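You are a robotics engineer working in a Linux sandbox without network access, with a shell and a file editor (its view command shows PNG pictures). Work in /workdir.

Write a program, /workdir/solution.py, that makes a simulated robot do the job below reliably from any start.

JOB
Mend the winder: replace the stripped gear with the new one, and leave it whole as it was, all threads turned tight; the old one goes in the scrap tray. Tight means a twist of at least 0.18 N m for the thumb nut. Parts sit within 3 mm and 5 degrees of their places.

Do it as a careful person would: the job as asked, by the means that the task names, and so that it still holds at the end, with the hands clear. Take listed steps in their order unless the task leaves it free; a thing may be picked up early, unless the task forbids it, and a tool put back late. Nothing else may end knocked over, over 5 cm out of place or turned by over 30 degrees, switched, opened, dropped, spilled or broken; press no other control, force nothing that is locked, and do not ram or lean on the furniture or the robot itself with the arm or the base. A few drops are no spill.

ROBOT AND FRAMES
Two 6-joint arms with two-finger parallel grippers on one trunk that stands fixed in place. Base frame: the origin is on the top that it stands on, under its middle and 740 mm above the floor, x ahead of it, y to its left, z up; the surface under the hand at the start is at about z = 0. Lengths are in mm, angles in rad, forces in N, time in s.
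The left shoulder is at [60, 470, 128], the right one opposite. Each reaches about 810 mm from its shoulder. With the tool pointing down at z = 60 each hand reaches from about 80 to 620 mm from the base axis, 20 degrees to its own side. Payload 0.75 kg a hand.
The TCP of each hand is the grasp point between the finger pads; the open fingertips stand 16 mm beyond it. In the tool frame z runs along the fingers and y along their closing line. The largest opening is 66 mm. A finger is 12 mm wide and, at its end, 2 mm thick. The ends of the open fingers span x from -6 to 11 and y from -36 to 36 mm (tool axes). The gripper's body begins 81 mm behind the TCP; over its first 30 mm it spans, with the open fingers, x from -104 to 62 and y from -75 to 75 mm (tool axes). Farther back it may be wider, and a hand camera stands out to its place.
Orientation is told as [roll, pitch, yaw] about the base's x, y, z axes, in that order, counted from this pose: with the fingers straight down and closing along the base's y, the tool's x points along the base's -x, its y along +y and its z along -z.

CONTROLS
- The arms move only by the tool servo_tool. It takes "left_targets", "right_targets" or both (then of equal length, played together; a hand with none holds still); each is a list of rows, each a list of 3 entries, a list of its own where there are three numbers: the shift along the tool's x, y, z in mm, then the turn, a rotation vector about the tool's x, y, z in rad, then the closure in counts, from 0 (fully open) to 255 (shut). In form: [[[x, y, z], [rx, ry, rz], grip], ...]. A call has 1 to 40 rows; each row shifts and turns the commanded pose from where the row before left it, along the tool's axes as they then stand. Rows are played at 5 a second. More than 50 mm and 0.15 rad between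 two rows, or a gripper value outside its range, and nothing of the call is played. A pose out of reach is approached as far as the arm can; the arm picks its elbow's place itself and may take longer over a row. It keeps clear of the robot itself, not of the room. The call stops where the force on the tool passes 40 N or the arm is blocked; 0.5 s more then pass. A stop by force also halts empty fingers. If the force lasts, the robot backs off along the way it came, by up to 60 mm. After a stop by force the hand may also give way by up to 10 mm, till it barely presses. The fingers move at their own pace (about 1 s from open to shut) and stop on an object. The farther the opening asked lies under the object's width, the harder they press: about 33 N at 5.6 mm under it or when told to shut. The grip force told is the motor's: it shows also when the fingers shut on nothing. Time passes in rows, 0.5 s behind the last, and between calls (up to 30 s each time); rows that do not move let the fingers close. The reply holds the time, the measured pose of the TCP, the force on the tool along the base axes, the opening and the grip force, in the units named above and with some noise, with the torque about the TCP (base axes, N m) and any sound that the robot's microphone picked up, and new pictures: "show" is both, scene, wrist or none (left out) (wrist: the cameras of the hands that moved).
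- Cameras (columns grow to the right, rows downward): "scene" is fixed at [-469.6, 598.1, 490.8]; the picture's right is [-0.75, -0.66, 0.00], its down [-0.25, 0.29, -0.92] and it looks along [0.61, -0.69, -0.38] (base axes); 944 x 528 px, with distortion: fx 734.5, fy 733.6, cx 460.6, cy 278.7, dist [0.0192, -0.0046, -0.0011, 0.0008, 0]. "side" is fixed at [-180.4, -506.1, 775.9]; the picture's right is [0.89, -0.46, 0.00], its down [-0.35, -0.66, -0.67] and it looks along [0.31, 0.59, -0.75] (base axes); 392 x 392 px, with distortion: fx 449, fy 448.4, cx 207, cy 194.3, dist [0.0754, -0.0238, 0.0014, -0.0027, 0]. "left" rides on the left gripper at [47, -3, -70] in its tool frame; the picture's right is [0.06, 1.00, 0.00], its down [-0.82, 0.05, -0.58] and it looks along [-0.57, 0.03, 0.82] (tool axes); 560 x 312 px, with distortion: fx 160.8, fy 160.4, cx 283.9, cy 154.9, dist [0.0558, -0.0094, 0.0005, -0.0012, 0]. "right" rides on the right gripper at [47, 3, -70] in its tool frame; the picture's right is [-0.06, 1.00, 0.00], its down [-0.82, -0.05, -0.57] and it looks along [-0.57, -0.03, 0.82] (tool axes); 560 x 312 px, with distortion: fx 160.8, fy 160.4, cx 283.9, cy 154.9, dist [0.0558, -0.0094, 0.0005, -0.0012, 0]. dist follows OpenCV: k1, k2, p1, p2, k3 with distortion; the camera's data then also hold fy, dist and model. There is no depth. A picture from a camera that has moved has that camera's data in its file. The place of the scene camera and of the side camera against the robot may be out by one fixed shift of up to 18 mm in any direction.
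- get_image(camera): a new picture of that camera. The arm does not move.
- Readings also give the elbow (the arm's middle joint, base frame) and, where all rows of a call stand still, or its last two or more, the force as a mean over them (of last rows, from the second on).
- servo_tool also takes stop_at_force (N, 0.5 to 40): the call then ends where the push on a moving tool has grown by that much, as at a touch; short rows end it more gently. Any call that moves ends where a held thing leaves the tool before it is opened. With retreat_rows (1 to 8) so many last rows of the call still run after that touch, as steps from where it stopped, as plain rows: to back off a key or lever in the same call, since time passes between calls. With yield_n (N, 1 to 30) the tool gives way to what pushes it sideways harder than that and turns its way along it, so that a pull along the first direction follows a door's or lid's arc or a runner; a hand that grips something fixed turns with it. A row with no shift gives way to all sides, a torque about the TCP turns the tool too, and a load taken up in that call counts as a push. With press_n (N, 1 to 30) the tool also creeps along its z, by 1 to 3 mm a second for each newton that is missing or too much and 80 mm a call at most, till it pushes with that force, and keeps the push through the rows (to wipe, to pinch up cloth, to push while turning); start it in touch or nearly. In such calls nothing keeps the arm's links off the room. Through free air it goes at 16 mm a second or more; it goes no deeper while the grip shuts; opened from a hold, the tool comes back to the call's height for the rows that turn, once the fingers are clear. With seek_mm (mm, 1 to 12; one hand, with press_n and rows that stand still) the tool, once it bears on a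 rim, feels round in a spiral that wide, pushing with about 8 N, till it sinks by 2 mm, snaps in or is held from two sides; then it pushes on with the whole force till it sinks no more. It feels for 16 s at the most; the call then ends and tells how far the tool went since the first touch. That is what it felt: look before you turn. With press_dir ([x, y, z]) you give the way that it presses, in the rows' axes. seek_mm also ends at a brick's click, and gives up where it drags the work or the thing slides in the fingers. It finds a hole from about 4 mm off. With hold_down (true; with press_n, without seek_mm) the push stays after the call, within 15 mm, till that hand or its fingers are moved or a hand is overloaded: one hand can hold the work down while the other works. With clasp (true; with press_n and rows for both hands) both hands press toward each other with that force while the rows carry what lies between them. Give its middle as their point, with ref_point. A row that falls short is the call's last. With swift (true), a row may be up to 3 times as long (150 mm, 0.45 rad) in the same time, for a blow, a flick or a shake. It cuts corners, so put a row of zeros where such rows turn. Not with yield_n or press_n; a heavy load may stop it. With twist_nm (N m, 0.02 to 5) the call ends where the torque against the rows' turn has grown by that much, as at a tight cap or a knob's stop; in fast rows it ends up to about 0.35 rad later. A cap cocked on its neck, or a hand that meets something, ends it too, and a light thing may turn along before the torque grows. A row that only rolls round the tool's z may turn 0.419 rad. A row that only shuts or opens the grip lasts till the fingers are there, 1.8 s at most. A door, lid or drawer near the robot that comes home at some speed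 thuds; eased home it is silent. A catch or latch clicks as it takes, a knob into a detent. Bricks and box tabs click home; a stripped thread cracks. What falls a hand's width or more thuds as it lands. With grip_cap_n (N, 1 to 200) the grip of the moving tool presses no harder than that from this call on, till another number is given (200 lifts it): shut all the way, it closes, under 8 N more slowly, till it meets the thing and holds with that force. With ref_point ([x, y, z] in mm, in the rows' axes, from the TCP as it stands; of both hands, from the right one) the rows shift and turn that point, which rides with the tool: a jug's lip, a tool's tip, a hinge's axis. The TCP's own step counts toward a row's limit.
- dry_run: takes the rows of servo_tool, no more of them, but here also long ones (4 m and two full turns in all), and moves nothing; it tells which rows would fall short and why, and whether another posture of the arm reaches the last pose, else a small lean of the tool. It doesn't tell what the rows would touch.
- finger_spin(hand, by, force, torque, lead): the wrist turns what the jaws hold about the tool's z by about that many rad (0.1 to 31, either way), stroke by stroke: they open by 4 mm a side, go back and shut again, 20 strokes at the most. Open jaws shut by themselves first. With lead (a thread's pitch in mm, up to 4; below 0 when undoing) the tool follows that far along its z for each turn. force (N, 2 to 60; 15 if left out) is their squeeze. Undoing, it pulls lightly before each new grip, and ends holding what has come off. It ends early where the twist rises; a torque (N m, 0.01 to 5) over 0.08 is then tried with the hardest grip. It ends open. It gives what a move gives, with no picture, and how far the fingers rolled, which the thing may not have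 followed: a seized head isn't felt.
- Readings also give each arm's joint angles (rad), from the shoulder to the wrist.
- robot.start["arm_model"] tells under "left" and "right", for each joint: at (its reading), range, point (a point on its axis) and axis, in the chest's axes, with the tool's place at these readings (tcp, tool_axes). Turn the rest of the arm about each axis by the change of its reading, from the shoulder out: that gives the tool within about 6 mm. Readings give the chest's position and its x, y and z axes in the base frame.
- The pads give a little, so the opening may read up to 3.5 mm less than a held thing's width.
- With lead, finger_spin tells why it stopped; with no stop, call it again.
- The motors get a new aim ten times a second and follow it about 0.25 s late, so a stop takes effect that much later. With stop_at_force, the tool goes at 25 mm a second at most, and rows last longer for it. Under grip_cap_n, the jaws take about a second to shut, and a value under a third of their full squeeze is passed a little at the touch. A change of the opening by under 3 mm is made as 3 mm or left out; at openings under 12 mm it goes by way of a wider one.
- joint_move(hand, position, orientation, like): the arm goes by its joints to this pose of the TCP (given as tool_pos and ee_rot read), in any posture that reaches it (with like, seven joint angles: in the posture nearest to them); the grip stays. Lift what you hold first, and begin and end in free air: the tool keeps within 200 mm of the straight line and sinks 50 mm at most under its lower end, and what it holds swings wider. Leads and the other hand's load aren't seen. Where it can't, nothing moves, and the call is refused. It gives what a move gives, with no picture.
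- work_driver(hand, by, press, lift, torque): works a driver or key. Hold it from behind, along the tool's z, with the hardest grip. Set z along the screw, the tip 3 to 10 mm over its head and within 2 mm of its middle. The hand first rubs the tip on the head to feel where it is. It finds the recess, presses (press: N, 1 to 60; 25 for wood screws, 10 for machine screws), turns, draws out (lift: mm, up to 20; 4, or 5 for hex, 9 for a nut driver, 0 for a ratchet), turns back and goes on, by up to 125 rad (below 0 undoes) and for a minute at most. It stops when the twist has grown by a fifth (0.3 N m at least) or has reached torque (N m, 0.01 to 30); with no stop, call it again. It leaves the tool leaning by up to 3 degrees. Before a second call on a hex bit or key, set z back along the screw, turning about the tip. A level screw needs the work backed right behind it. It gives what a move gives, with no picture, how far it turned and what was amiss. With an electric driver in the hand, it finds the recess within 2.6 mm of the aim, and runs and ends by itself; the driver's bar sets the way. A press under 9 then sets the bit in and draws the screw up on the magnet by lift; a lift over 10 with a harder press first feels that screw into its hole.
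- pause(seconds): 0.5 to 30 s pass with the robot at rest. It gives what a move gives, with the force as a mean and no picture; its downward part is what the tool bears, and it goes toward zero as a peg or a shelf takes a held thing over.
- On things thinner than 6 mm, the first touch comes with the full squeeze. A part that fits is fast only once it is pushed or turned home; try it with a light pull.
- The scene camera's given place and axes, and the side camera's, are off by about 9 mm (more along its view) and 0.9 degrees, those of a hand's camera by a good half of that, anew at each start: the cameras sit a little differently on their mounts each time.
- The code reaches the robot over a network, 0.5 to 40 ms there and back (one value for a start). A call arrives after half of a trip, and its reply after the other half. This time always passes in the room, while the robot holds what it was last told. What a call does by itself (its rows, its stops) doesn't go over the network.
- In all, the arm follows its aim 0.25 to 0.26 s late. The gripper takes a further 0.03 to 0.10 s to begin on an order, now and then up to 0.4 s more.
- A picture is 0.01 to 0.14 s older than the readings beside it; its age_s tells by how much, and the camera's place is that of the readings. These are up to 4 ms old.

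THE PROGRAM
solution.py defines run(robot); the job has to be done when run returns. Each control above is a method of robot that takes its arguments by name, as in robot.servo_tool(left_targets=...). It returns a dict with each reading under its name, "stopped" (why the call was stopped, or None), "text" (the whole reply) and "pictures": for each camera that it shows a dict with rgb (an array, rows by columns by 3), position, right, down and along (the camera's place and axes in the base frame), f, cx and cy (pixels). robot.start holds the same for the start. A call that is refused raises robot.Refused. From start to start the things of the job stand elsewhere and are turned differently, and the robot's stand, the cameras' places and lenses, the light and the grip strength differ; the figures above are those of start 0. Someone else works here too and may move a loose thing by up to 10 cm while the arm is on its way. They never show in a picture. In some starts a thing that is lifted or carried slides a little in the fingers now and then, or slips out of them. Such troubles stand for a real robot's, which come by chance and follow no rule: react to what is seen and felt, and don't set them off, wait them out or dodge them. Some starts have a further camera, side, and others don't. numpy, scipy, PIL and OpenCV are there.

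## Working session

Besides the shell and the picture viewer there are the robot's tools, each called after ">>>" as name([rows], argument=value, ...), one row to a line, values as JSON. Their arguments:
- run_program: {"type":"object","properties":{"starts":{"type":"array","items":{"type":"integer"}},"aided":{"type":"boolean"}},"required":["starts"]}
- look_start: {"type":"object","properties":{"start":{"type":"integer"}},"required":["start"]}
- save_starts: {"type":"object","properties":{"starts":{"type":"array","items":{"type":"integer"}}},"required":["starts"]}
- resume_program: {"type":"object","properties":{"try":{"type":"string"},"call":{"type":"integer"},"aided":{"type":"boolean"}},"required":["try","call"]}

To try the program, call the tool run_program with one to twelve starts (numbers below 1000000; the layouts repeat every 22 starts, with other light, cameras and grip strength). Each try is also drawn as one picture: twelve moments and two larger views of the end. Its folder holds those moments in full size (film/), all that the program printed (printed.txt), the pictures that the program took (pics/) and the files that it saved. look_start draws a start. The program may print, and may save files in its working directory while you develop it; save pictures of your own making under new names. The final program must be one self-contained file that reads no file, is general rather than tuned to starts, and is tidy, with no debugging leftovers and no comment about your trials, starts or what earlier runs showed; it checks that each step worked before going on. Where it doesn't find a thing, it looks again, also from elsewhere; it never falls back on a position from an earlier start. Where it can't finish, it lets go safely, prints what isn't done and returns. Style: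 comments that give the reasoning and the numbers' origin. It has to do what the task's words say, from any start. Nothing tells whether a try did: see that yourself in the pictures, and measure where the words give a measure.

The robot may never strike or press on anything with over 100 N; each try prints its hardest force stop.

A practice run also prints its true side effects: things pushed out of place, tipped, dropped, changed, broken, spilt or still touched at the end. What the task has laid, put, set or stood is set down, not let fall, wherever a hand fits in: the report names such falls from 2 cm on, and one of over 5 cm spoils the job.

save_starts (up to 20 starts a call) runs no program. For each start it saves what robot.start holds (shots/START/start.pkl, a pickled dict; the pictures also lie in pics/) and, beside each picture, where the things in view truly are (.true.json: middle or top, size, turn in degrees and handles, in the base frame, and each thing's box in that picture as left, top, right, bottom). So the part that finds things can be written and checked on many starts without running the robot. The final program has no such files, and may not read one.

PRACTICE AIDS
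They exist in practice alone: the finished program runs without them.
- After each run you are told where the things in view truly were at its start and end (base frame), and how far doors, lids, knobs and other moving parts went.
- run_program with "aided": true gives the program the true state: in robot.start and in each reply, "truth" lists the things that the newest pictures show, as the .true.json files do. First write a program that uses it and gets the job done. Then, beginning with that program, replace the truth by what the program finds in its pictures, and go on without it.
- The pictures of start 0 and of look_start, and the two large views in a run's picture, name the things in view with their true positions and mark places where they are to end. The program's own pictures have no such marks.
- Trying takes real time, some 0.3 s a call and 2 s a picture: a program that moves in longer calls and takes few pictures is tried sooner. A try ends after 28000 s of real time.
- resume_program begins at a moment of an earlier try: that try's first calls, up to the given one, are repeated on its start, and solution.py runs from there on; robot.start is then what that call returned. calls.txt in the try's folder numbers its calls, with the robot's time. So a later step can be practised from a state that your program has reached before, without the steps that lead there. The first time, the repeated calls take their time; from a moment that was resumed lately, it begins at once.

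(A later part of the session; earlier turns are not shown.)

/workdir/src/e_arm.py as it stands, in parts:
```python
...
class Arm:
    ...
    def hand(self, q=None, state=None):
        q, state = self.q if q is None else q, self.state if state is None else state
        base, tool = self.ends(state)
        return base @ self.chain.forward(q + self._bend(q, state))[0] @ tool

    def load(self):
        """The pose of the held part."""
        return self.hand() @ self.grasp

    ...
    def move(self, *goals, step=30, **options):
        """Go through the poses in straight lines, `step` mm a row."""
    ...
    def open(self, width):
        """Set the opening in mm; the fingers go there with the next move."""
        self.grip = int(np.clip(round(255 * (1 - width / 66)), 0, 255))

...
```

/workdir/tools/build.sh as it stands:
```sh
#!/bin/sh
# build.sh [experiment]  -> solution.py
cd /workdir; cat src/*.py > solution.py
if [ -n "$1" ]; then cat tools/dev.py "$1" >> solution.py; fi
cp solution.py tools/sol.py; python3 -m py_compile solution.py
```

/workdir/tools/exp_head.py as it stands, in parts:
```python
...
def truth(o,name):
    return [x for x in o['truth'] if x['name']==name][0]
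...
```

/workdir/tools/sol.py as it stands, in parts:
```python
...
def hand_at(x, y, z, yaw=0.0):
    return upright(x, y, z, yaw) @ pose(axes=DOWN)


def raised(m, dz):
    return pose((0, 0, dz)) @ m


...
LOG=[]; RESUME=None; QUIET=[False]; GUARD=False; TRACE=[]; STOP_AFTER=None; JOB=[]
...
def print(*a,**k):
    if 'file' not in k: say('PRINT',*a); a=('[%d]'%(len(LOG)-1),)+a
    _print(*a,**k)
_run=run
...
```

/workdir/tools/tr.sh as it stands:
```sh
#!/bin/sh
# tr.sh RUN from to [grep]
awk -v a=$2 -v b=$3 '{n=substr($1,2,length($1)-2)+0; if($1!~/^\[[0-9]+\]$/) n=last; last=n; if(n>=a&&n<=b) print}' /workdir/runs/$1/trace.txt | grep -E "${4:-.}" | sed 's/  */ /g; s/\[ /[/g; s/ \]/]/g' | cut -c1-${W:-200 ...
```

```bash
cd /workdir; W=200 tools/tr.sh 029_start71 139 141 "fix"; grep -n "" runs/029_start71/calls.txt | sed -n '138,143p' | cut -c1-150; cat > /tmp/e1.py <<'E'
RESUME=('029_start71',139); STOP_AFTER='fitting the new gear'
STEP=30
def main(robot):
    try: _run(robot)
    except Enough: pass
    job=JOB[0]; arm=job.arm
    for z in (130,124,119,115,112,109,106,103,100,97):
        arm.move(raised(arm.hand(),170-arm.hand()[2,3]),hand_at(-4,288,170,0.11))
        arm.move(hand_at(-4,288,z-20,0.11))
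        arm.move(hand_at(-4,288,z,0.11),hand_at(-122,-145,z,.15),step=STEP)
        t=robot.truth['yarn cone']
        print(z,arm.hand()[:3,3].round(1),t['centre'],t['tilt'],t['call'],len(LOG))
        if t['tilt']>3: break
E
tools/build.sh /tmp/e1.py
```

```text
[139] fix l True 0.89/52 hand [-3.9 288.6 87.4] yaw 0.12 moved [-0. -0. 0.] 0.0deg
[140] fix l True 0.96/88 hand [-119.6 -144.6 85.4] yaw 0.15 moved [-0.2 0.1 -0.4] 0.1deg
[141] fix l True 0.95/88 hand [-120.6 -146.1 47.9] yaw 0.15 moved [-0. -0. -0.1] 0.0deg
138:138 295.9 s servo_tool
139:139 296.0 s get_image
140:140 303.8 s servo_tool
141:141 305.6 s servo_tool
142:142 307.2 s servo_tool
143:143 308.2 s servo_tool
```

>>> resume_program(try="029_start71", call=139, aided=true)

```text
start 71: the program ran to its end; ended at 334 s after 3 calls; force stops 0; side effects: none; picture: runs/030_start71/film.png
truly, at the start (base frame, mm): drive gear middle [235.0, 160.0, 47.0], turned -90.0 degrees; cone gear middle [235.0, 55.0, 44.0], turned -90.0 degrees; new gear middle [307.0, -101.0, 11.0], turned -74.0 degrees; gear cover middle [235.0, 115.0, 37.0], turned -90.0 degrees; thumb nut middle [235.0, 100.0, 65.0], turned -90.0 degrees; crank middle [235.0, 181.0, 88.0], turned -90.0 degrees; yarn cone middle [235.0, 55.0, 99.0], turned -90.0 degrees; winder scrap top [230.0, 390.0, 4.0], turned -90.0 degrees; scrap tray middle [230.0, 390.0, 11.0], turned -90.0 degrees; leaflet middle [535.0, 228.0, 133.0], turned -79.0 degrees; yarn cake middle [565.0, -405.0, 30.0], turned -180.0 degrees; yarn cake middle [600.0, -510.0, 30.0], turned -180.0 degrees
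truly, at the end (base frame, mm): drive gear middle [235.0, 160.0, 47.0], turned -90.0 degrees; cone gear middle [235.0, 55.0, 44.0], turned -91.0 degrees; new gear middle [113.0, -45.0, 11.0], turned -108.0 degrees; gear cover middle [90.0, 187.0, 21.0], turned -90.0 degrees; thumb nut middle [350.0, 107.0, 6.0], turned -151.0 degrees; crank middle [349.0, 206.0, 20.0], turned -90.0 degrees; yarn cone middle [112.0, 9.0, 22.0], turned -134.0 degrees; stripped gear middle [230.0, 390.0, 15.0], turned -144.0 degrees; winder scrap top [230.0, 390.0, 4.0], turned -90.0 degrees; yarn cake middle [565.0, -405.0, 30.0], turned -180.0 degrees; yarn cake middle [600.0, -510.0, 30.0], turned -180.0 degrees; yarn cake middle [600.0, -300.0, 30.0], turned -180.0 degrees
[107] While taking the cover off: the cover slipped out of the fingers.
[142] 130 [-123.1 -146.6  131.5] [112.0, 9.0, 22.0] 101 142 143
```

```bash
cd /workdir; python3 - <<'E'
import pickle
L=pickle.load(open('/workdir/runs/030_start71/log.pkl','rb'))
for i,e in enumerate(L[137:],137):
    print(i,e['name'],e['out'].get('t'),e['out'].get('left_tool_pos'),[(t['name'],t.get('centre'),t.get('tilt')) for t in e['out'].get('truth',[]) if t['name'] in('yarn cone','new gear')], e['out'].get('heard'))
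L=pickle.load(open('/workdir/runs/029_start71/log.pkl','rb'))
for i,e in enumerate(L[105:143],105):
    print(i,e['name'],e['args'].get('show'),e['out'].get('t'),e['out'].get('left_tool_pos'),[(t['name'],t.get('centre'),t.get('tilt')) for t in e['out'].get('truth',[]) if t['name'] in('yarn cone',)], e['out'].get('heard'))
E
cat runs/030_start71/calls.txt | tail -6
```

```text
137 servo_tool 294.0 [234.6, 394.8, 31.8] [('new gear', [113.0, -45.0, 11.0], 0), ('yarn cone', [121.0, 34.0, 41.0], 0)] None
138 servo_tool 295.9 [234.7, 394.7, 86.5] [('new gear', [113.0, -45.0, 11.0], 0), ('yarn cone', [121.0, 34.0, 41.0], 0)] None
139 get_image None None [('new gear', [113.0, -45.0, 11.0], 0), ('yarn cone', [121.0, 34.0, 41.0], 0)] None
140 servo_tool 327.9 [235.5, 394.8, 168.4] [('new gear', [113.0, -45.0, 11.0], 0), ('yarn cone', [121.0, 34.0, 41.0], 0)] None
141 servo_tool 329.5 [235.8, 393.4, 109.6] [('new gear', [113.0, -45.0, 11.0], 0), ('yarn cone', [121.0, 34.0, 41.0], 0)] None
142 servo_tool 333.8 [119.3, -43.1, 129.3] [('new gear', [113.0, -45.0, 11.0], 0), ('yarn cone', [112.0, 9.0, 22.0], 101)] None
105 servo_tool none 231.2 [241.8, 105.7, 60.8] [('yarn cone', [121.0, 34.0, 41.0], 0)] None
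106 servo_tool none 232.1 [241.7, 105.7, 60.8] [('yarn cone', [121.0, 34.0, 41.0], 0)] None
107 servo_tool wrist 234.9 [243.0, 105.1, 118.8] [('yarn cone', [121.0, 34.0, 41.0], 0)] None
108 joint_move None 235.7 [242.9, 105.3, 118.1] [('yarn cone', [121.0, 34.0, 41.0], 0)] None
109 servo_tool none 236.6 [243.1, 105.3, 117.2] [('yarn cone', [121.0, 34.0, 41.0], 0)] None
110 servo_tool wrist 238.9 [243.5, 104.1, 173.2] [('yarn cone', [121.0, 34.0, 41.0], 0)] None
111 servo_tool wrist 241.6 [230.2, 103.6, 170.5] [('yarn cone', [121.0, 34.0, 41.0], 0)] None
112 servo_tool wrist 245.4 [244.4, 105.2, 117.5] [('yarn cone', [121.0, 34.0, 41.0], 0)] None
113 servo_tool wrist 247.2 [243.6, 104.5, 80.0] [('yarn cone', [121.0, 34.0, 41.0], 0)] None
114 servo_tool wrist 248.8 [242.5, 104.8, 61.2] [('yarn cone', [121.0, 34.0, 41.0], 0)] None
115 servo_tool none 249.8 [242.3, 105.2, 60.5] [('yarn cone', [121.0, 34.0, 41.0], 0)] None
116 servo_tool wrist 252.9 [243.8, 105.9, 135.7] [('yarn cone', [121.0, 34.0, 41.0], 0)] None
117 servo_tool wrist 261.8 [100.6, 178.8, 61.9] [('yarn cone', [121.0, 34.0, 41.0], 0)] None
118 servo_tool none 263.6 [100.4, 178.0, 49.2] [('yarn cone', [121.0, 34.0, 41.0], 0)] None
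119 servo_tool none 264.3 [100.3, 178.6, 46.6] [('yarn cone', [121.0, 34.0, 41.0], 0)] None
120 servo_tool none 265.0 [100.2, 178.2, 44.6] [('yarn cone', [121.0, 34.0, 41.0], 0)] None
121 servo_tool none 265.7 [100.2, 177.9, 44.4] [('yarn cone', [121.0, 34.0, 41.0], 0)] None
122 servo_tool none 266.4 [100.2, 177.8, 44.4] [('yarn cone', [121.0, 34.0, 41.0], 0)] None
123 servo_tool none 267.4 [101.0, 177.8, 44.7] [('yarn cone', [121.0, 34.0, 41.0], 0)] None
124 servo_tool wrist 269.3 [102.0, 177.0, 98.9] [('yarn cone', [121.0, 34.0, 41.0], 0)] None
125 servo_tool wrist 273.9 [242.7, 105.5, 100.2] [('yarn cone', [121.0, 34.0, 41.0], 0)] None
126 servo_tool wrist 275.7 [242.4, 106.5, 63.8] [('yarn cone', [121.0, 34.0, 41.0], 0)] None
127 servo_tool wrist 277.3 [242.5, 105.9, 44.8] [('yarn cone', [121.0, 34.0, 41.0], 0)] None
128 servo_tool none 278.4 [242.1, 105.7, 44.6] [('yarn cone', [121.0, 34.0, 41.0], 0)] None
129 servo_tool none 279.5 [241.9, 105.6, 44.7] [('yarn cone', [121.0, 34.0, 41.0], 0)] None
130 servo_tool wrist 282.4 [242.6, 106.6, 110.5] [('yarn cone', [121.0, 34.0, 41.0], 0)] None
131 servo_tool wrist 287.2 [233.2, 400.2, 100.8] [('yarn cone', [121.0, 34.0, 41.0], 0)] None
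132 servo_tool wrist 289.1 [235.6, 396.9, 48.2] [('yarn cone', [121.0, 34.0, 41.0], 0)] None
133 servo_tool none 290.9 [234.6, 396.0, 34.9] [('yarn cone', [121.0, 34.0, 41.0], 0)] None
134 servo_tool none 291.6 [234.1, 396.2, 32.6] [('yarn cone', [121.0, 34.0, 41.0], 0)] None
135 servo_tool none 292.4 [234.5, 395.9, 31.7] [('yarn cone', [121.0, 34.0, 41.0], 0)] None
136 servo_tool none 293.1 [234.6, 395.9, 31.7] [('yarn cone', [121.0, 34.0, 41.0], 0)] None
137 servo_tool none 294.0 [234.6, 394.8, 31.8] [('yarn cone', [121.0, 34.0, 41.0], 0)] None
138 servo_tool wrist 295.9 [234.7, 394.7, 86.5] [('yarn cone', [121.0, 34.0, 41.0], 0)] None
139 get_image None None None [('yarn cone', [121.0, 34.0, 41.0], 0)] None
140 servo_tool wrist 303.8 [122.8, -40.8, 83.5] [('yarn cone', [112.0, 9.0, 22.0], 101)] None
141 servo_tool wrist 305.6 [121.6, -42.1, 46.2] [('yarn cone', [112.0, 9.0, 22.0], 101)] None
142 servo_tool wrist 307.2 [120.7, -41.1, 27.8] [('yarn cone', [112.0, 9.0, 22.0], 101)] None
137 294.0 s servo_tool
138 295.9 s servo_tool
139 296.0 s get_image
140 327.9 s servo_tool
141 329.5 s servo_tool
142 333.8 s servo_tool
```

View /workdir/runs/030_start71/film.png

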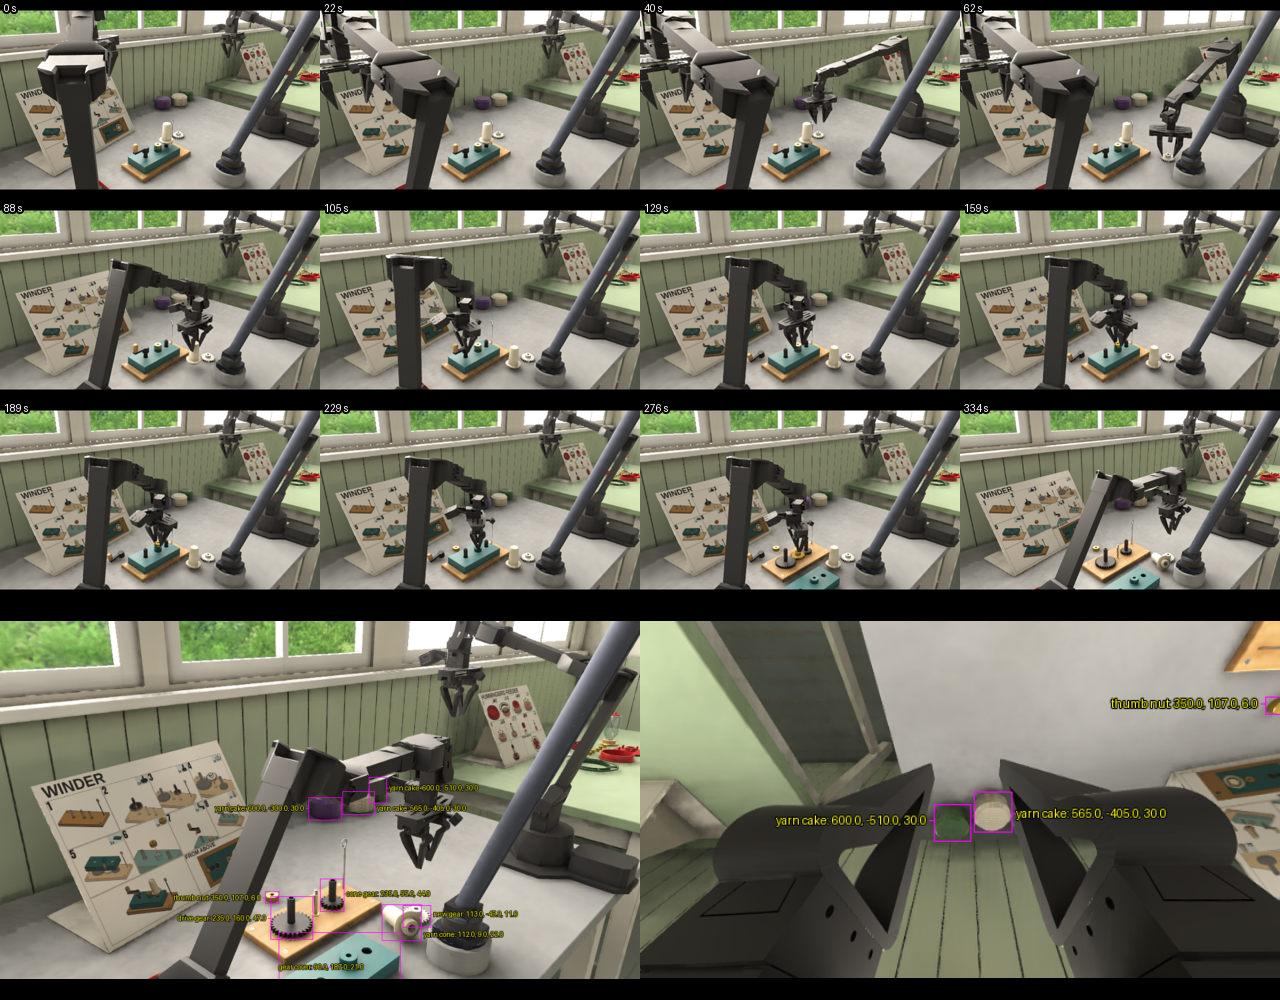

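```bash
cd /workdir; W=200 tools/tr.sh 029_start73 140 185 | grep -v "fix l"| cut -c1-200; echo ...; W=200 tools/tr.sh 029_start73 305 360 | grep -v "fix l"| cut -c1-200
```

```text
[158] touch 57.8 hand [1.1 1.6 47.9] yaw 1.16 w 20.4 F [-0.2 -4.8 15.6] Tz 0.05 load [-0.2 -0.1 19.3]
[159] grasp new gear 0.73 in hand [2.4 0. 28.4] lean [-0.4 -0.] w 20.4 load [-0.1 -0.5 19.4] yaw 36.1 tilt 1.1 | TRUE [0. 0. 29.] yaw 54 tilt 1 z [18.0, 40.0]
[160] relax hand [1.1 1.5 47.8] yaw 1.16 w 20.4 F [1.7 -0.5 -4.7] Tz -0.02 load [-0.3 -0.3 19.4]
[161] fingers 38 gf 0.1 hand [0.9 1.6 47.4] yaw 1.16 w 38.2 F [5. -7.1 -1.1] Tz -0.03
[162] move 1 miss [0. 2.1 -0.1] hand [1.9 3.1 102.2] yaw 1.16 w 38.2 F [-0.6 -0.3 -9.6] Tz 0.01
[162] track new gear True 0.78/150 [-0.6 -0.6 21.4] yaw 35.9 tilt 1.3 | TRUE [0. 0. 29.] yaw 54 tilt 0 z [18.0, 40.0]
[162] PRINT While fitting the new gear: the new gear does not sit right.
[163] sync hand [2.2 3.5 101.7] yaw 1.16 w 38.2 F [-0.9 -0.8 4.3] Tz 0.03
[164] move 1 miss [0. -0.3 -0.5] hand [2.2 3.1 156.2] yaw 1.15 w 38.2 F [-0.4 -2. -9.2] Tz -0.01
[165] move 1 miss [0. 0.2 0.6] hand [-0.7 -0.3 105.5] yaw 1.14 w 38.2 F [0.8 -0.1 5.7] Tz -0.02
[165] track new gear True 0.82/146 [-0.6 -0.7 21.] yaw 35.8 tilt 1.5 | TRUE [0. 0. 29.] yaw 54 tilt 0 z [18.0, 40.0]
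[166] move 1 miss [1.1 0. 0.2] hand [0.4 0.3 67.8] yaw 1.15 w 38.2 F [0.4 -2.1 6.1] Tz 0.02
[166] track new gear True 0.81/133 [-0.5 -0.8 19.7] yaw 35.7 tilt 1.2 | TRUE [0. 0. 29.] yaw 54 tilt 0 z [18.0, 40.0]
[166] settle 0.8 hand [0.4 0.1 67.9] yaw 1.15 w 38.2 F [0.4 -2.1 6.1] Tz 0.02
[167] move 1 miss [0.3 -0.2 -0.2] hand [0.2 0.5 48.1] yaw 1.15 w 38.2 F [0.4 -1.5 5.9] Tz 0.00
[167] track new gear True 0.81/113 [-0.5 -0.3 18.7] yaw 36.0 tilt 0.7 | TRUE [0. 0. 29.] yaw 54 tilt 0 z [18.0, 40.0]
[169] settle 0.8 hand [-0.4 1.6 46.8] yaw 1.15 w 38.2 F [-1.5 2.7 -2.6] Tz 0.01
[170] fingers 0 gf 32.9 hand [0.1 1.5 47.1] yaw 1.15 w 20.4 F [-1.7 -1.2 0.2] Tz 0.01
[171] move 1 miss [-0.1 0.2 -1.1] hand [0.8 2.3 111.2] yaw 1.14 w 20.4 F [0.4 -0.4 -8.1] Tz -0.01 load [0.1 0.2 82.9]
[171] grasp new gear 0.78 in hand [2.7 -0. 28.4] lean [-0.1 0.1] w 20.4 load [0.2 0.6 83.] yaw 36.9 tilt 0.4 | TRUE [1. 1. 93.] yaw 55 tilt 1 z [82.0, 104.0]
[172] move 1 miss [0.3 -1. 1.9] hand [1.4 1.4 116.3] yaw 1.12 w 20.4 F [-5.8 6.3 -5.4] Tz -0.02 load [0.4 -1.1 87.9]
[172] grasp new gear 0.75 in hand [3.4 -0.1 27.1] lean [-0.1 0.1] w 20.4 load [0.2 -1.8 88.8] yaw 35.7 tilt 0.3 | TRUE [1. -1. 98.] yaw 54 tilt 1 z [86.0, 109.0]
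[173] move 1 miss [-0.5 0.1 0.9] hand [0.9 3.2 100.] yaw 1.13 w 20.4 F [0.7 -2.1 5.7] Tz -0.02 load [-0.5 0.1 72.9]
[173] grasp new gear 0.76 in hand [2.9 -0. 28.] lean [-0.1 0.1] w 20.4 load [-0.6 0.4 71.7] yaw 36.0 tilt 0.2 | TRUE [0. 1. 82.] yaw 54 tilt 1 z [70.0, 93.0]
[177] settle 0.8 hand [1.1 2.2 100.1] yaw 1.13 w 20.4 F [-0.9 -0.3 0.] Tz 0.03 load [0. -0.6 72.1]
[178] dip 7.1 hand [1. 2.2 92.7] yaw 1.13 w 20.4 F [-3.8 4.7 1.2] Tz 0.00 load [-0.4 -0.2 64.7]
...
[305] move 1 miss [1. 0.4 0.4] hand [1.9 57.8 99.4] yaw -1.30 w 22.1 F [-0.7 -0.5 5.1] Tz 0.02 load [1. 60.4 80.4]
[305] grasp crank 0.81 in hand [2.8 -0.1 18.9] lean [-0. -0.6] w 22.1 load [0.3 60.1 80.6] yaw 0.2 tilt 0.1 | TRUE [2. 81. 103.] yaw 0 tilt 1 z [79.0, 127.0]
[308] settle 0.4 hand [1.6 56.8 99.3] yaw -1.30 w 22.1 F [0.4 0.1 -4.] Tz 0.05 load [0.8 59.3 80.4]
[309] dip 7.4 hand [1. 57.4 92.1] yaw -1.30 w 22.1 F [-3.8 4.7 1.3] Tz 0.05 load [-0.1 60.1 73.3]
[313] touch 17.3 hand [0.7 56.9 85.4] yaw -1.30 w 22.1 F [-1.3 0. 13.1] Tz -0.01 load [-0.5 59.6 66.5]
[314] bear 8.0 hand [0.6 56.9 85.3] yaw -1.30 w 22.1 F [-2.3 2.1 12.6] Tz -0.02 load [-0.6 59.6 66.4]
[315] bear 10.5 hand [0.5 57. 85.3] yaw -1.30 w 22.1 F [-3.1 2.5 13.9] Tz 0.00 load [-0.7 59.7 66.4]
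[316] bear 13.0 hand [0.4 57.1 85.2] yaw -1.30 w 22.1 F [0.9 -2.1 19.5] Tz -0.03 load [-0.8 59.8 66.3]
[317] bear 15.5 hand [0.2 57.2 85.1] yaw -1.30 w 22.1 F [2.2 -1.7 20.4] Tz 0.00 load [-1.1 59.9 66.2]
[318] bear 18.0 hand [-0.4 57.6 84.6] yaw -1.30 w 21.8 F [-2.5 2.7 18.1] Tz 0.04 load [-1.7 60.3 65.8]
[319] > heard: snap
[319] bear 20.5 hand [-0.7 54.5 81.] yaw -1.30 w 23.5 F [12.6 -4.5 6.1] Tz 0.01 load [-2. 57.1 62.1]
[320] grasp crank 0.44 in hand [2.7 -0.1 18.2] lean [0.4 -0.5] w 23.5 load [-2. 57.1 62.9] yaw -3.9 tilt 1.0 | TRUE [2. 82. 88.] yaw -6 tilt 1 z [64.0, 111.0]
[321] roll 0.07 True hand [0.2 55.8 80.3] yaw -1.24 w 21.2 F [7.9 -7.7 14.9] Tz -0.03 load [-1.2 58.3 62.1]
[322] grasp crank 0.41 in hand [2.7 -0.1 18.2] lean [0.4 -0.5] w 21.2 load [-1.1 58.6 61.6] yaw -0.5 tilt 0.9 | TRUE [1. 82. 87.] yaw -4 tilt 1 z [64.0, 111.0]
[323] relax hand [0.3 55.9 79.7] yaw -1.24 w 21.2 F [0.1 -1.2 -4.2] Tz 0.11 load [-1.1 58.4 61.5]
[324] fingers 39.8 gf 0.1 hand [0.3 56.1 79.7] yaw -1.24 w 40.3 F [8. -5.3 1.4] Tz 0.02
[325] move 1 miss [-0.4 -0.5 0.8] hand [1.3 55.5 135.5] yaw -1.24 w 40.3 F [0.3 -0.9 -8.5] Tz 0.04
[325] track crank True 0.89/124 [-0.9 60.3 64.6] yaw -4.0 tilt 1.3 | TRUE [1. 81. 88.] yaw -4 tilt 0 z [64.0, 111.0]
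[325] PRINT While fitting the crank: the crank does not sit right.
[326] sync hand [1.3 55.8 135.4] yaw -1.24 w 40.3 F [0.6 1. 3.7] Tz 0.02
[327] move 1 miss [-1.2 0.7 0.8] hand [0.1 56.5 180.8] yaw -1.24 w 40.3 F [0.5 -1.1 -7.5] Tz -0.02
[328] move 1 miss [-0.2 -0.9 -1.3] hand [-2.2 61. 138.8] yaw 1.23 w 40.3 F [-0.8 -1.2 5.4] Tz -0.02
[328] track crank True 0.78/154 [-0.8 60.5 64.2] yaw -3.7 tilt 0.7 | TRUE [1. 81. 88.] yaw -4 tilt 0 z [64.0, 111.0]
[329] move 1 miss [-0.7 0. -0.5] hand [-1.3 62.3 102.2] yaw 1.24 w 40.3 F [1.1 -1. 5.7] Tz -0.05
[329] track crank True 0.78/158 [-0.8 60.7 63.6] yaw -3.6 tilt 1.1 | TRUE [1. 81. 88.] yaw -4 tilt 0 z [64.0, 111.0]
[329] settle 0.5 hand [-1.4 62. 101.9] yaw 1.24 w 40.3 F [1.1 -1. 5.7] Tz -0.05
[330] move 1 miss [0.7 0.7 0.] hand [0.2 63.3 84.1] yaw 1.25 w 40.3 F [0.6 -1.2 6.8] Tz 0.10
[330] track crank True 0.84/161 [-0.8 60.5 63.5] yaw -3.4 tilt 1.2 | TRUE [1. 81. 88.] yaw -4 tilt 0 z [64.0, 111.0]
[334] settle 1.1 hand [-0.6 61.5 83.7] yaw 1.25 w 40.3 F [1.3 -2.1 -2.4] Tz 0.04
[335] fingers 0 gf 33.0 hand [0. 62.8 83.8] yaw 1.26 w 22.3 F [1. -2.2 0.1] Tz -0.02
[336] > heard: pop
[336] move 1 miss [0.6 0.2 1.7] hand [1.4 62.7 114.] yaw 1.26 w 22.1 F [-1. -1.8 -9.1] Tz 0.00 load [0.7 60.3 93.7]
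[336] grasp crank 0.77 in hand [2.2 -0. 20.4] lean [-0.2 0.2] w 22.1 load [1. 60.9 94.] yaw -2.0 tilt 0.4 | TRUE [3. 81. 118.] yaw -3 tilt 0 z [94.0, 141.0]
[337] move 1 miss [0.8 -0.6 2.3] hand [1.4 61.4 116.6] yaw 1.30 w 22.1 F [-8.9 7.1 -3.4] Tz -0.02 load [0.8 59.4 96.3]
[337] grasp crank 0.71 in hand [2.2 -0. 20.4] lean [-0.3 0.3] w 22.1 load [1. 59.5 96.3] yaw -0.1 tilt 0.2 | TRUE [2. 80. 120.] yaw -1 tilt 1 z [96.0, 144.0]
[338] move 1 miss [0.1 0.3 -0.3] hand [0.7 62.2 100.1] yaw 1.30 w 22.1 F [0.8 -0.7 5.4] Tz 0.02 load [0.1 60.2 79.7]
[338] grasp crank 0.78 in hand [2.3 0.1 20.3] lean [-0.3 0.3] w 22.1 load [-0.2 59.8 79.8] yaw -0.3 tilt 0.1 | TRUE [1. 81. 103.] yaw 0 tilt 1 z [80.0, 127.0]
[340] settle 0.8 hand [1.5 61.7 100.6] yaw 1.30 w 22.1 F [0.4 0.5 -1.] Tz 0.03 load [0.9 59.6 80.4]
[341] dip 7.4 hand [1.1 62.2 92.6] yaw 1.30 w 22.1 F [-5.5 5.5 0.9] Tz 0.03 load [0.1 60.4 72.3]
[346] touch 16.3 hand [1.4 62. 85.] yaw 1.30 w 22.1 F [-2.7 0.6 13.3] Tz -0.02 load [0.4 60.1 64.7]
[347] bear 8.0 hand [1.3 62. 84.9] yaw 1.30 w 22.1 F [-2.1 2.4 11.8] Tz -0.05 load [0.3 60.1 64.6]
[348] bear 10.5 hand [1.2 62. 84.8] yaw 1.30 w 22.1 F [-3.5 2.1 14.2] Tz -0.05 load [0.2 60.1 64.5]
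[349] bear 13.0 hand [1.1 62.2 84.7] yaw 1.30 w 22.1 F [0.3 -1. 17.6] Tz 0.01 load [0.1 60.3 64.4]
[350] bear 15.5 hand [1. 62.3 84.5] yaw 1.30 w 21.8 F [-1.1 0.8 17.5] Tz 0.00 load [-0. 60.4 64.2]
[351] > heard: snap
[351] bear 18.0 hand [0.2 62.7 83.] yaw 1.30 w 21.6 F [-0.6 0.8 17.9] Tz 0.06 load [-1. 60.8 62.7]
[352] grasp crank 0.58 in hand [2.5 0.1 18.9] lean [-0.2 -0.2] w 21.6 load [-1. 60.4 64.3] yaw 4.2 tilt 1.9 | TRUE [-1. 81. 88.] yaw 4 tilt 2 z [64.0, 112.0]
[353] roll -0.07 True hand [0.9 62.5 83.1] yaw 1.24 w 21.6 F [0.1 -1. 19.9] Tz 0.20 load [-0.5 60.6 64.1]
[354] grasp crank 0.68 in hand [2.5 0.2 18.6] lean [-0.6 -0.4] w 21.6 load [-0.6 60.7 64.1] yaw 1.3 tilt 2.1 | TRUE [1. 81. 88.] yaw 1 tilt 2 z [64.0, 112.0]
[355] roll -0.02 True hand [0.8 62.5 82.8] yaw 1.22 w 21.6 F [0.9 -0.8 21.1] Tz 0.17 load [-0.6 60.7 64.1]
[356] relax hand [0.8 62.3 82.8] yaw 1.22 w 21.6 F [-2.8 1.4 -3.7] Tz 0.00 load [-0.6 60.5 64.1]
[357] fingers 39.8 gf 0.1 hand [0.9 62.2 82.9] yaw 1.22 w 39.7 F [-1.8 1. -2.1] Tz 0.02
[358] move 1 miss [-0.2 0.4 1.1] hand [1.9 61.2 139.] yaw 1.22 w 39.7 F [0.8 -0.1 -8.8] Tz 0.02
[358] track crank True 0.82/154 [-1. 60.5 64.3] yaw -0.1 tilt 0.5 | TRUE [0. 81. 88.] yaw 0 tilt 0 z [64.0, 111.0]
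[358] ===== fitting the yarn cone t=634
[359] move 1 miss [1.3 0.4 0.1] hand [121.1 -4.4 127.5] yaw 0.01 w 51.7 F [-6.7 4.5 0.3] Tz 0.01
[359] find yarn cone [('0.95', [117.0, -5.0, 0.0], 0), ('0.71', [156.0, -5.0, 14.0], 53), ('0.70', [155.0, -10.0, 14.0], 53), ('0.70', [155.0, 2.0, 14.0], 53)]
[359] track yarn cone True 0.61/181 0.61/181 0.26/177 0.29/178 0.27/178 0.62/180 [117.2 -5.2 1.4] yaw -0.1 tilt 0.2 | TRUE [118. -5. 41.] yaw 0 tilt 0 z [0.0, 81.0]
[360] move 1 miss [0.2 0.4 0.3] hand [119.1 -5. 89.7] yaw 0.00 w 51.7 F [2.7 -1.4 5.5] Tz 0.00
[360] find yarn cone [('0.97', [117.0, -5.0, 0.0], 0), ('0.88', [157.0, -5.0, 14.0], 53), ('0.88', [157.0, -4.0, 14.0], 53), ('0.71', [169.0, -4.0, 29.0], 101)]
[360] track yarn cone True 0.67/170 0.67/170 0.35/174 0.35/173 0.34/169 0.69/170 [117.2 -5.2 0.5] yaw -0.1 tilt 0.3 | TRUE [118. -5. 41.] yaw 0 tilt 0 z [0.0, 81.0]
[360] settle 0.6 hand [119.2 -4.9 89.6] yaw -0.00 w 51.7 F [2.7 -1.4 5.5] Tz 0.00
```

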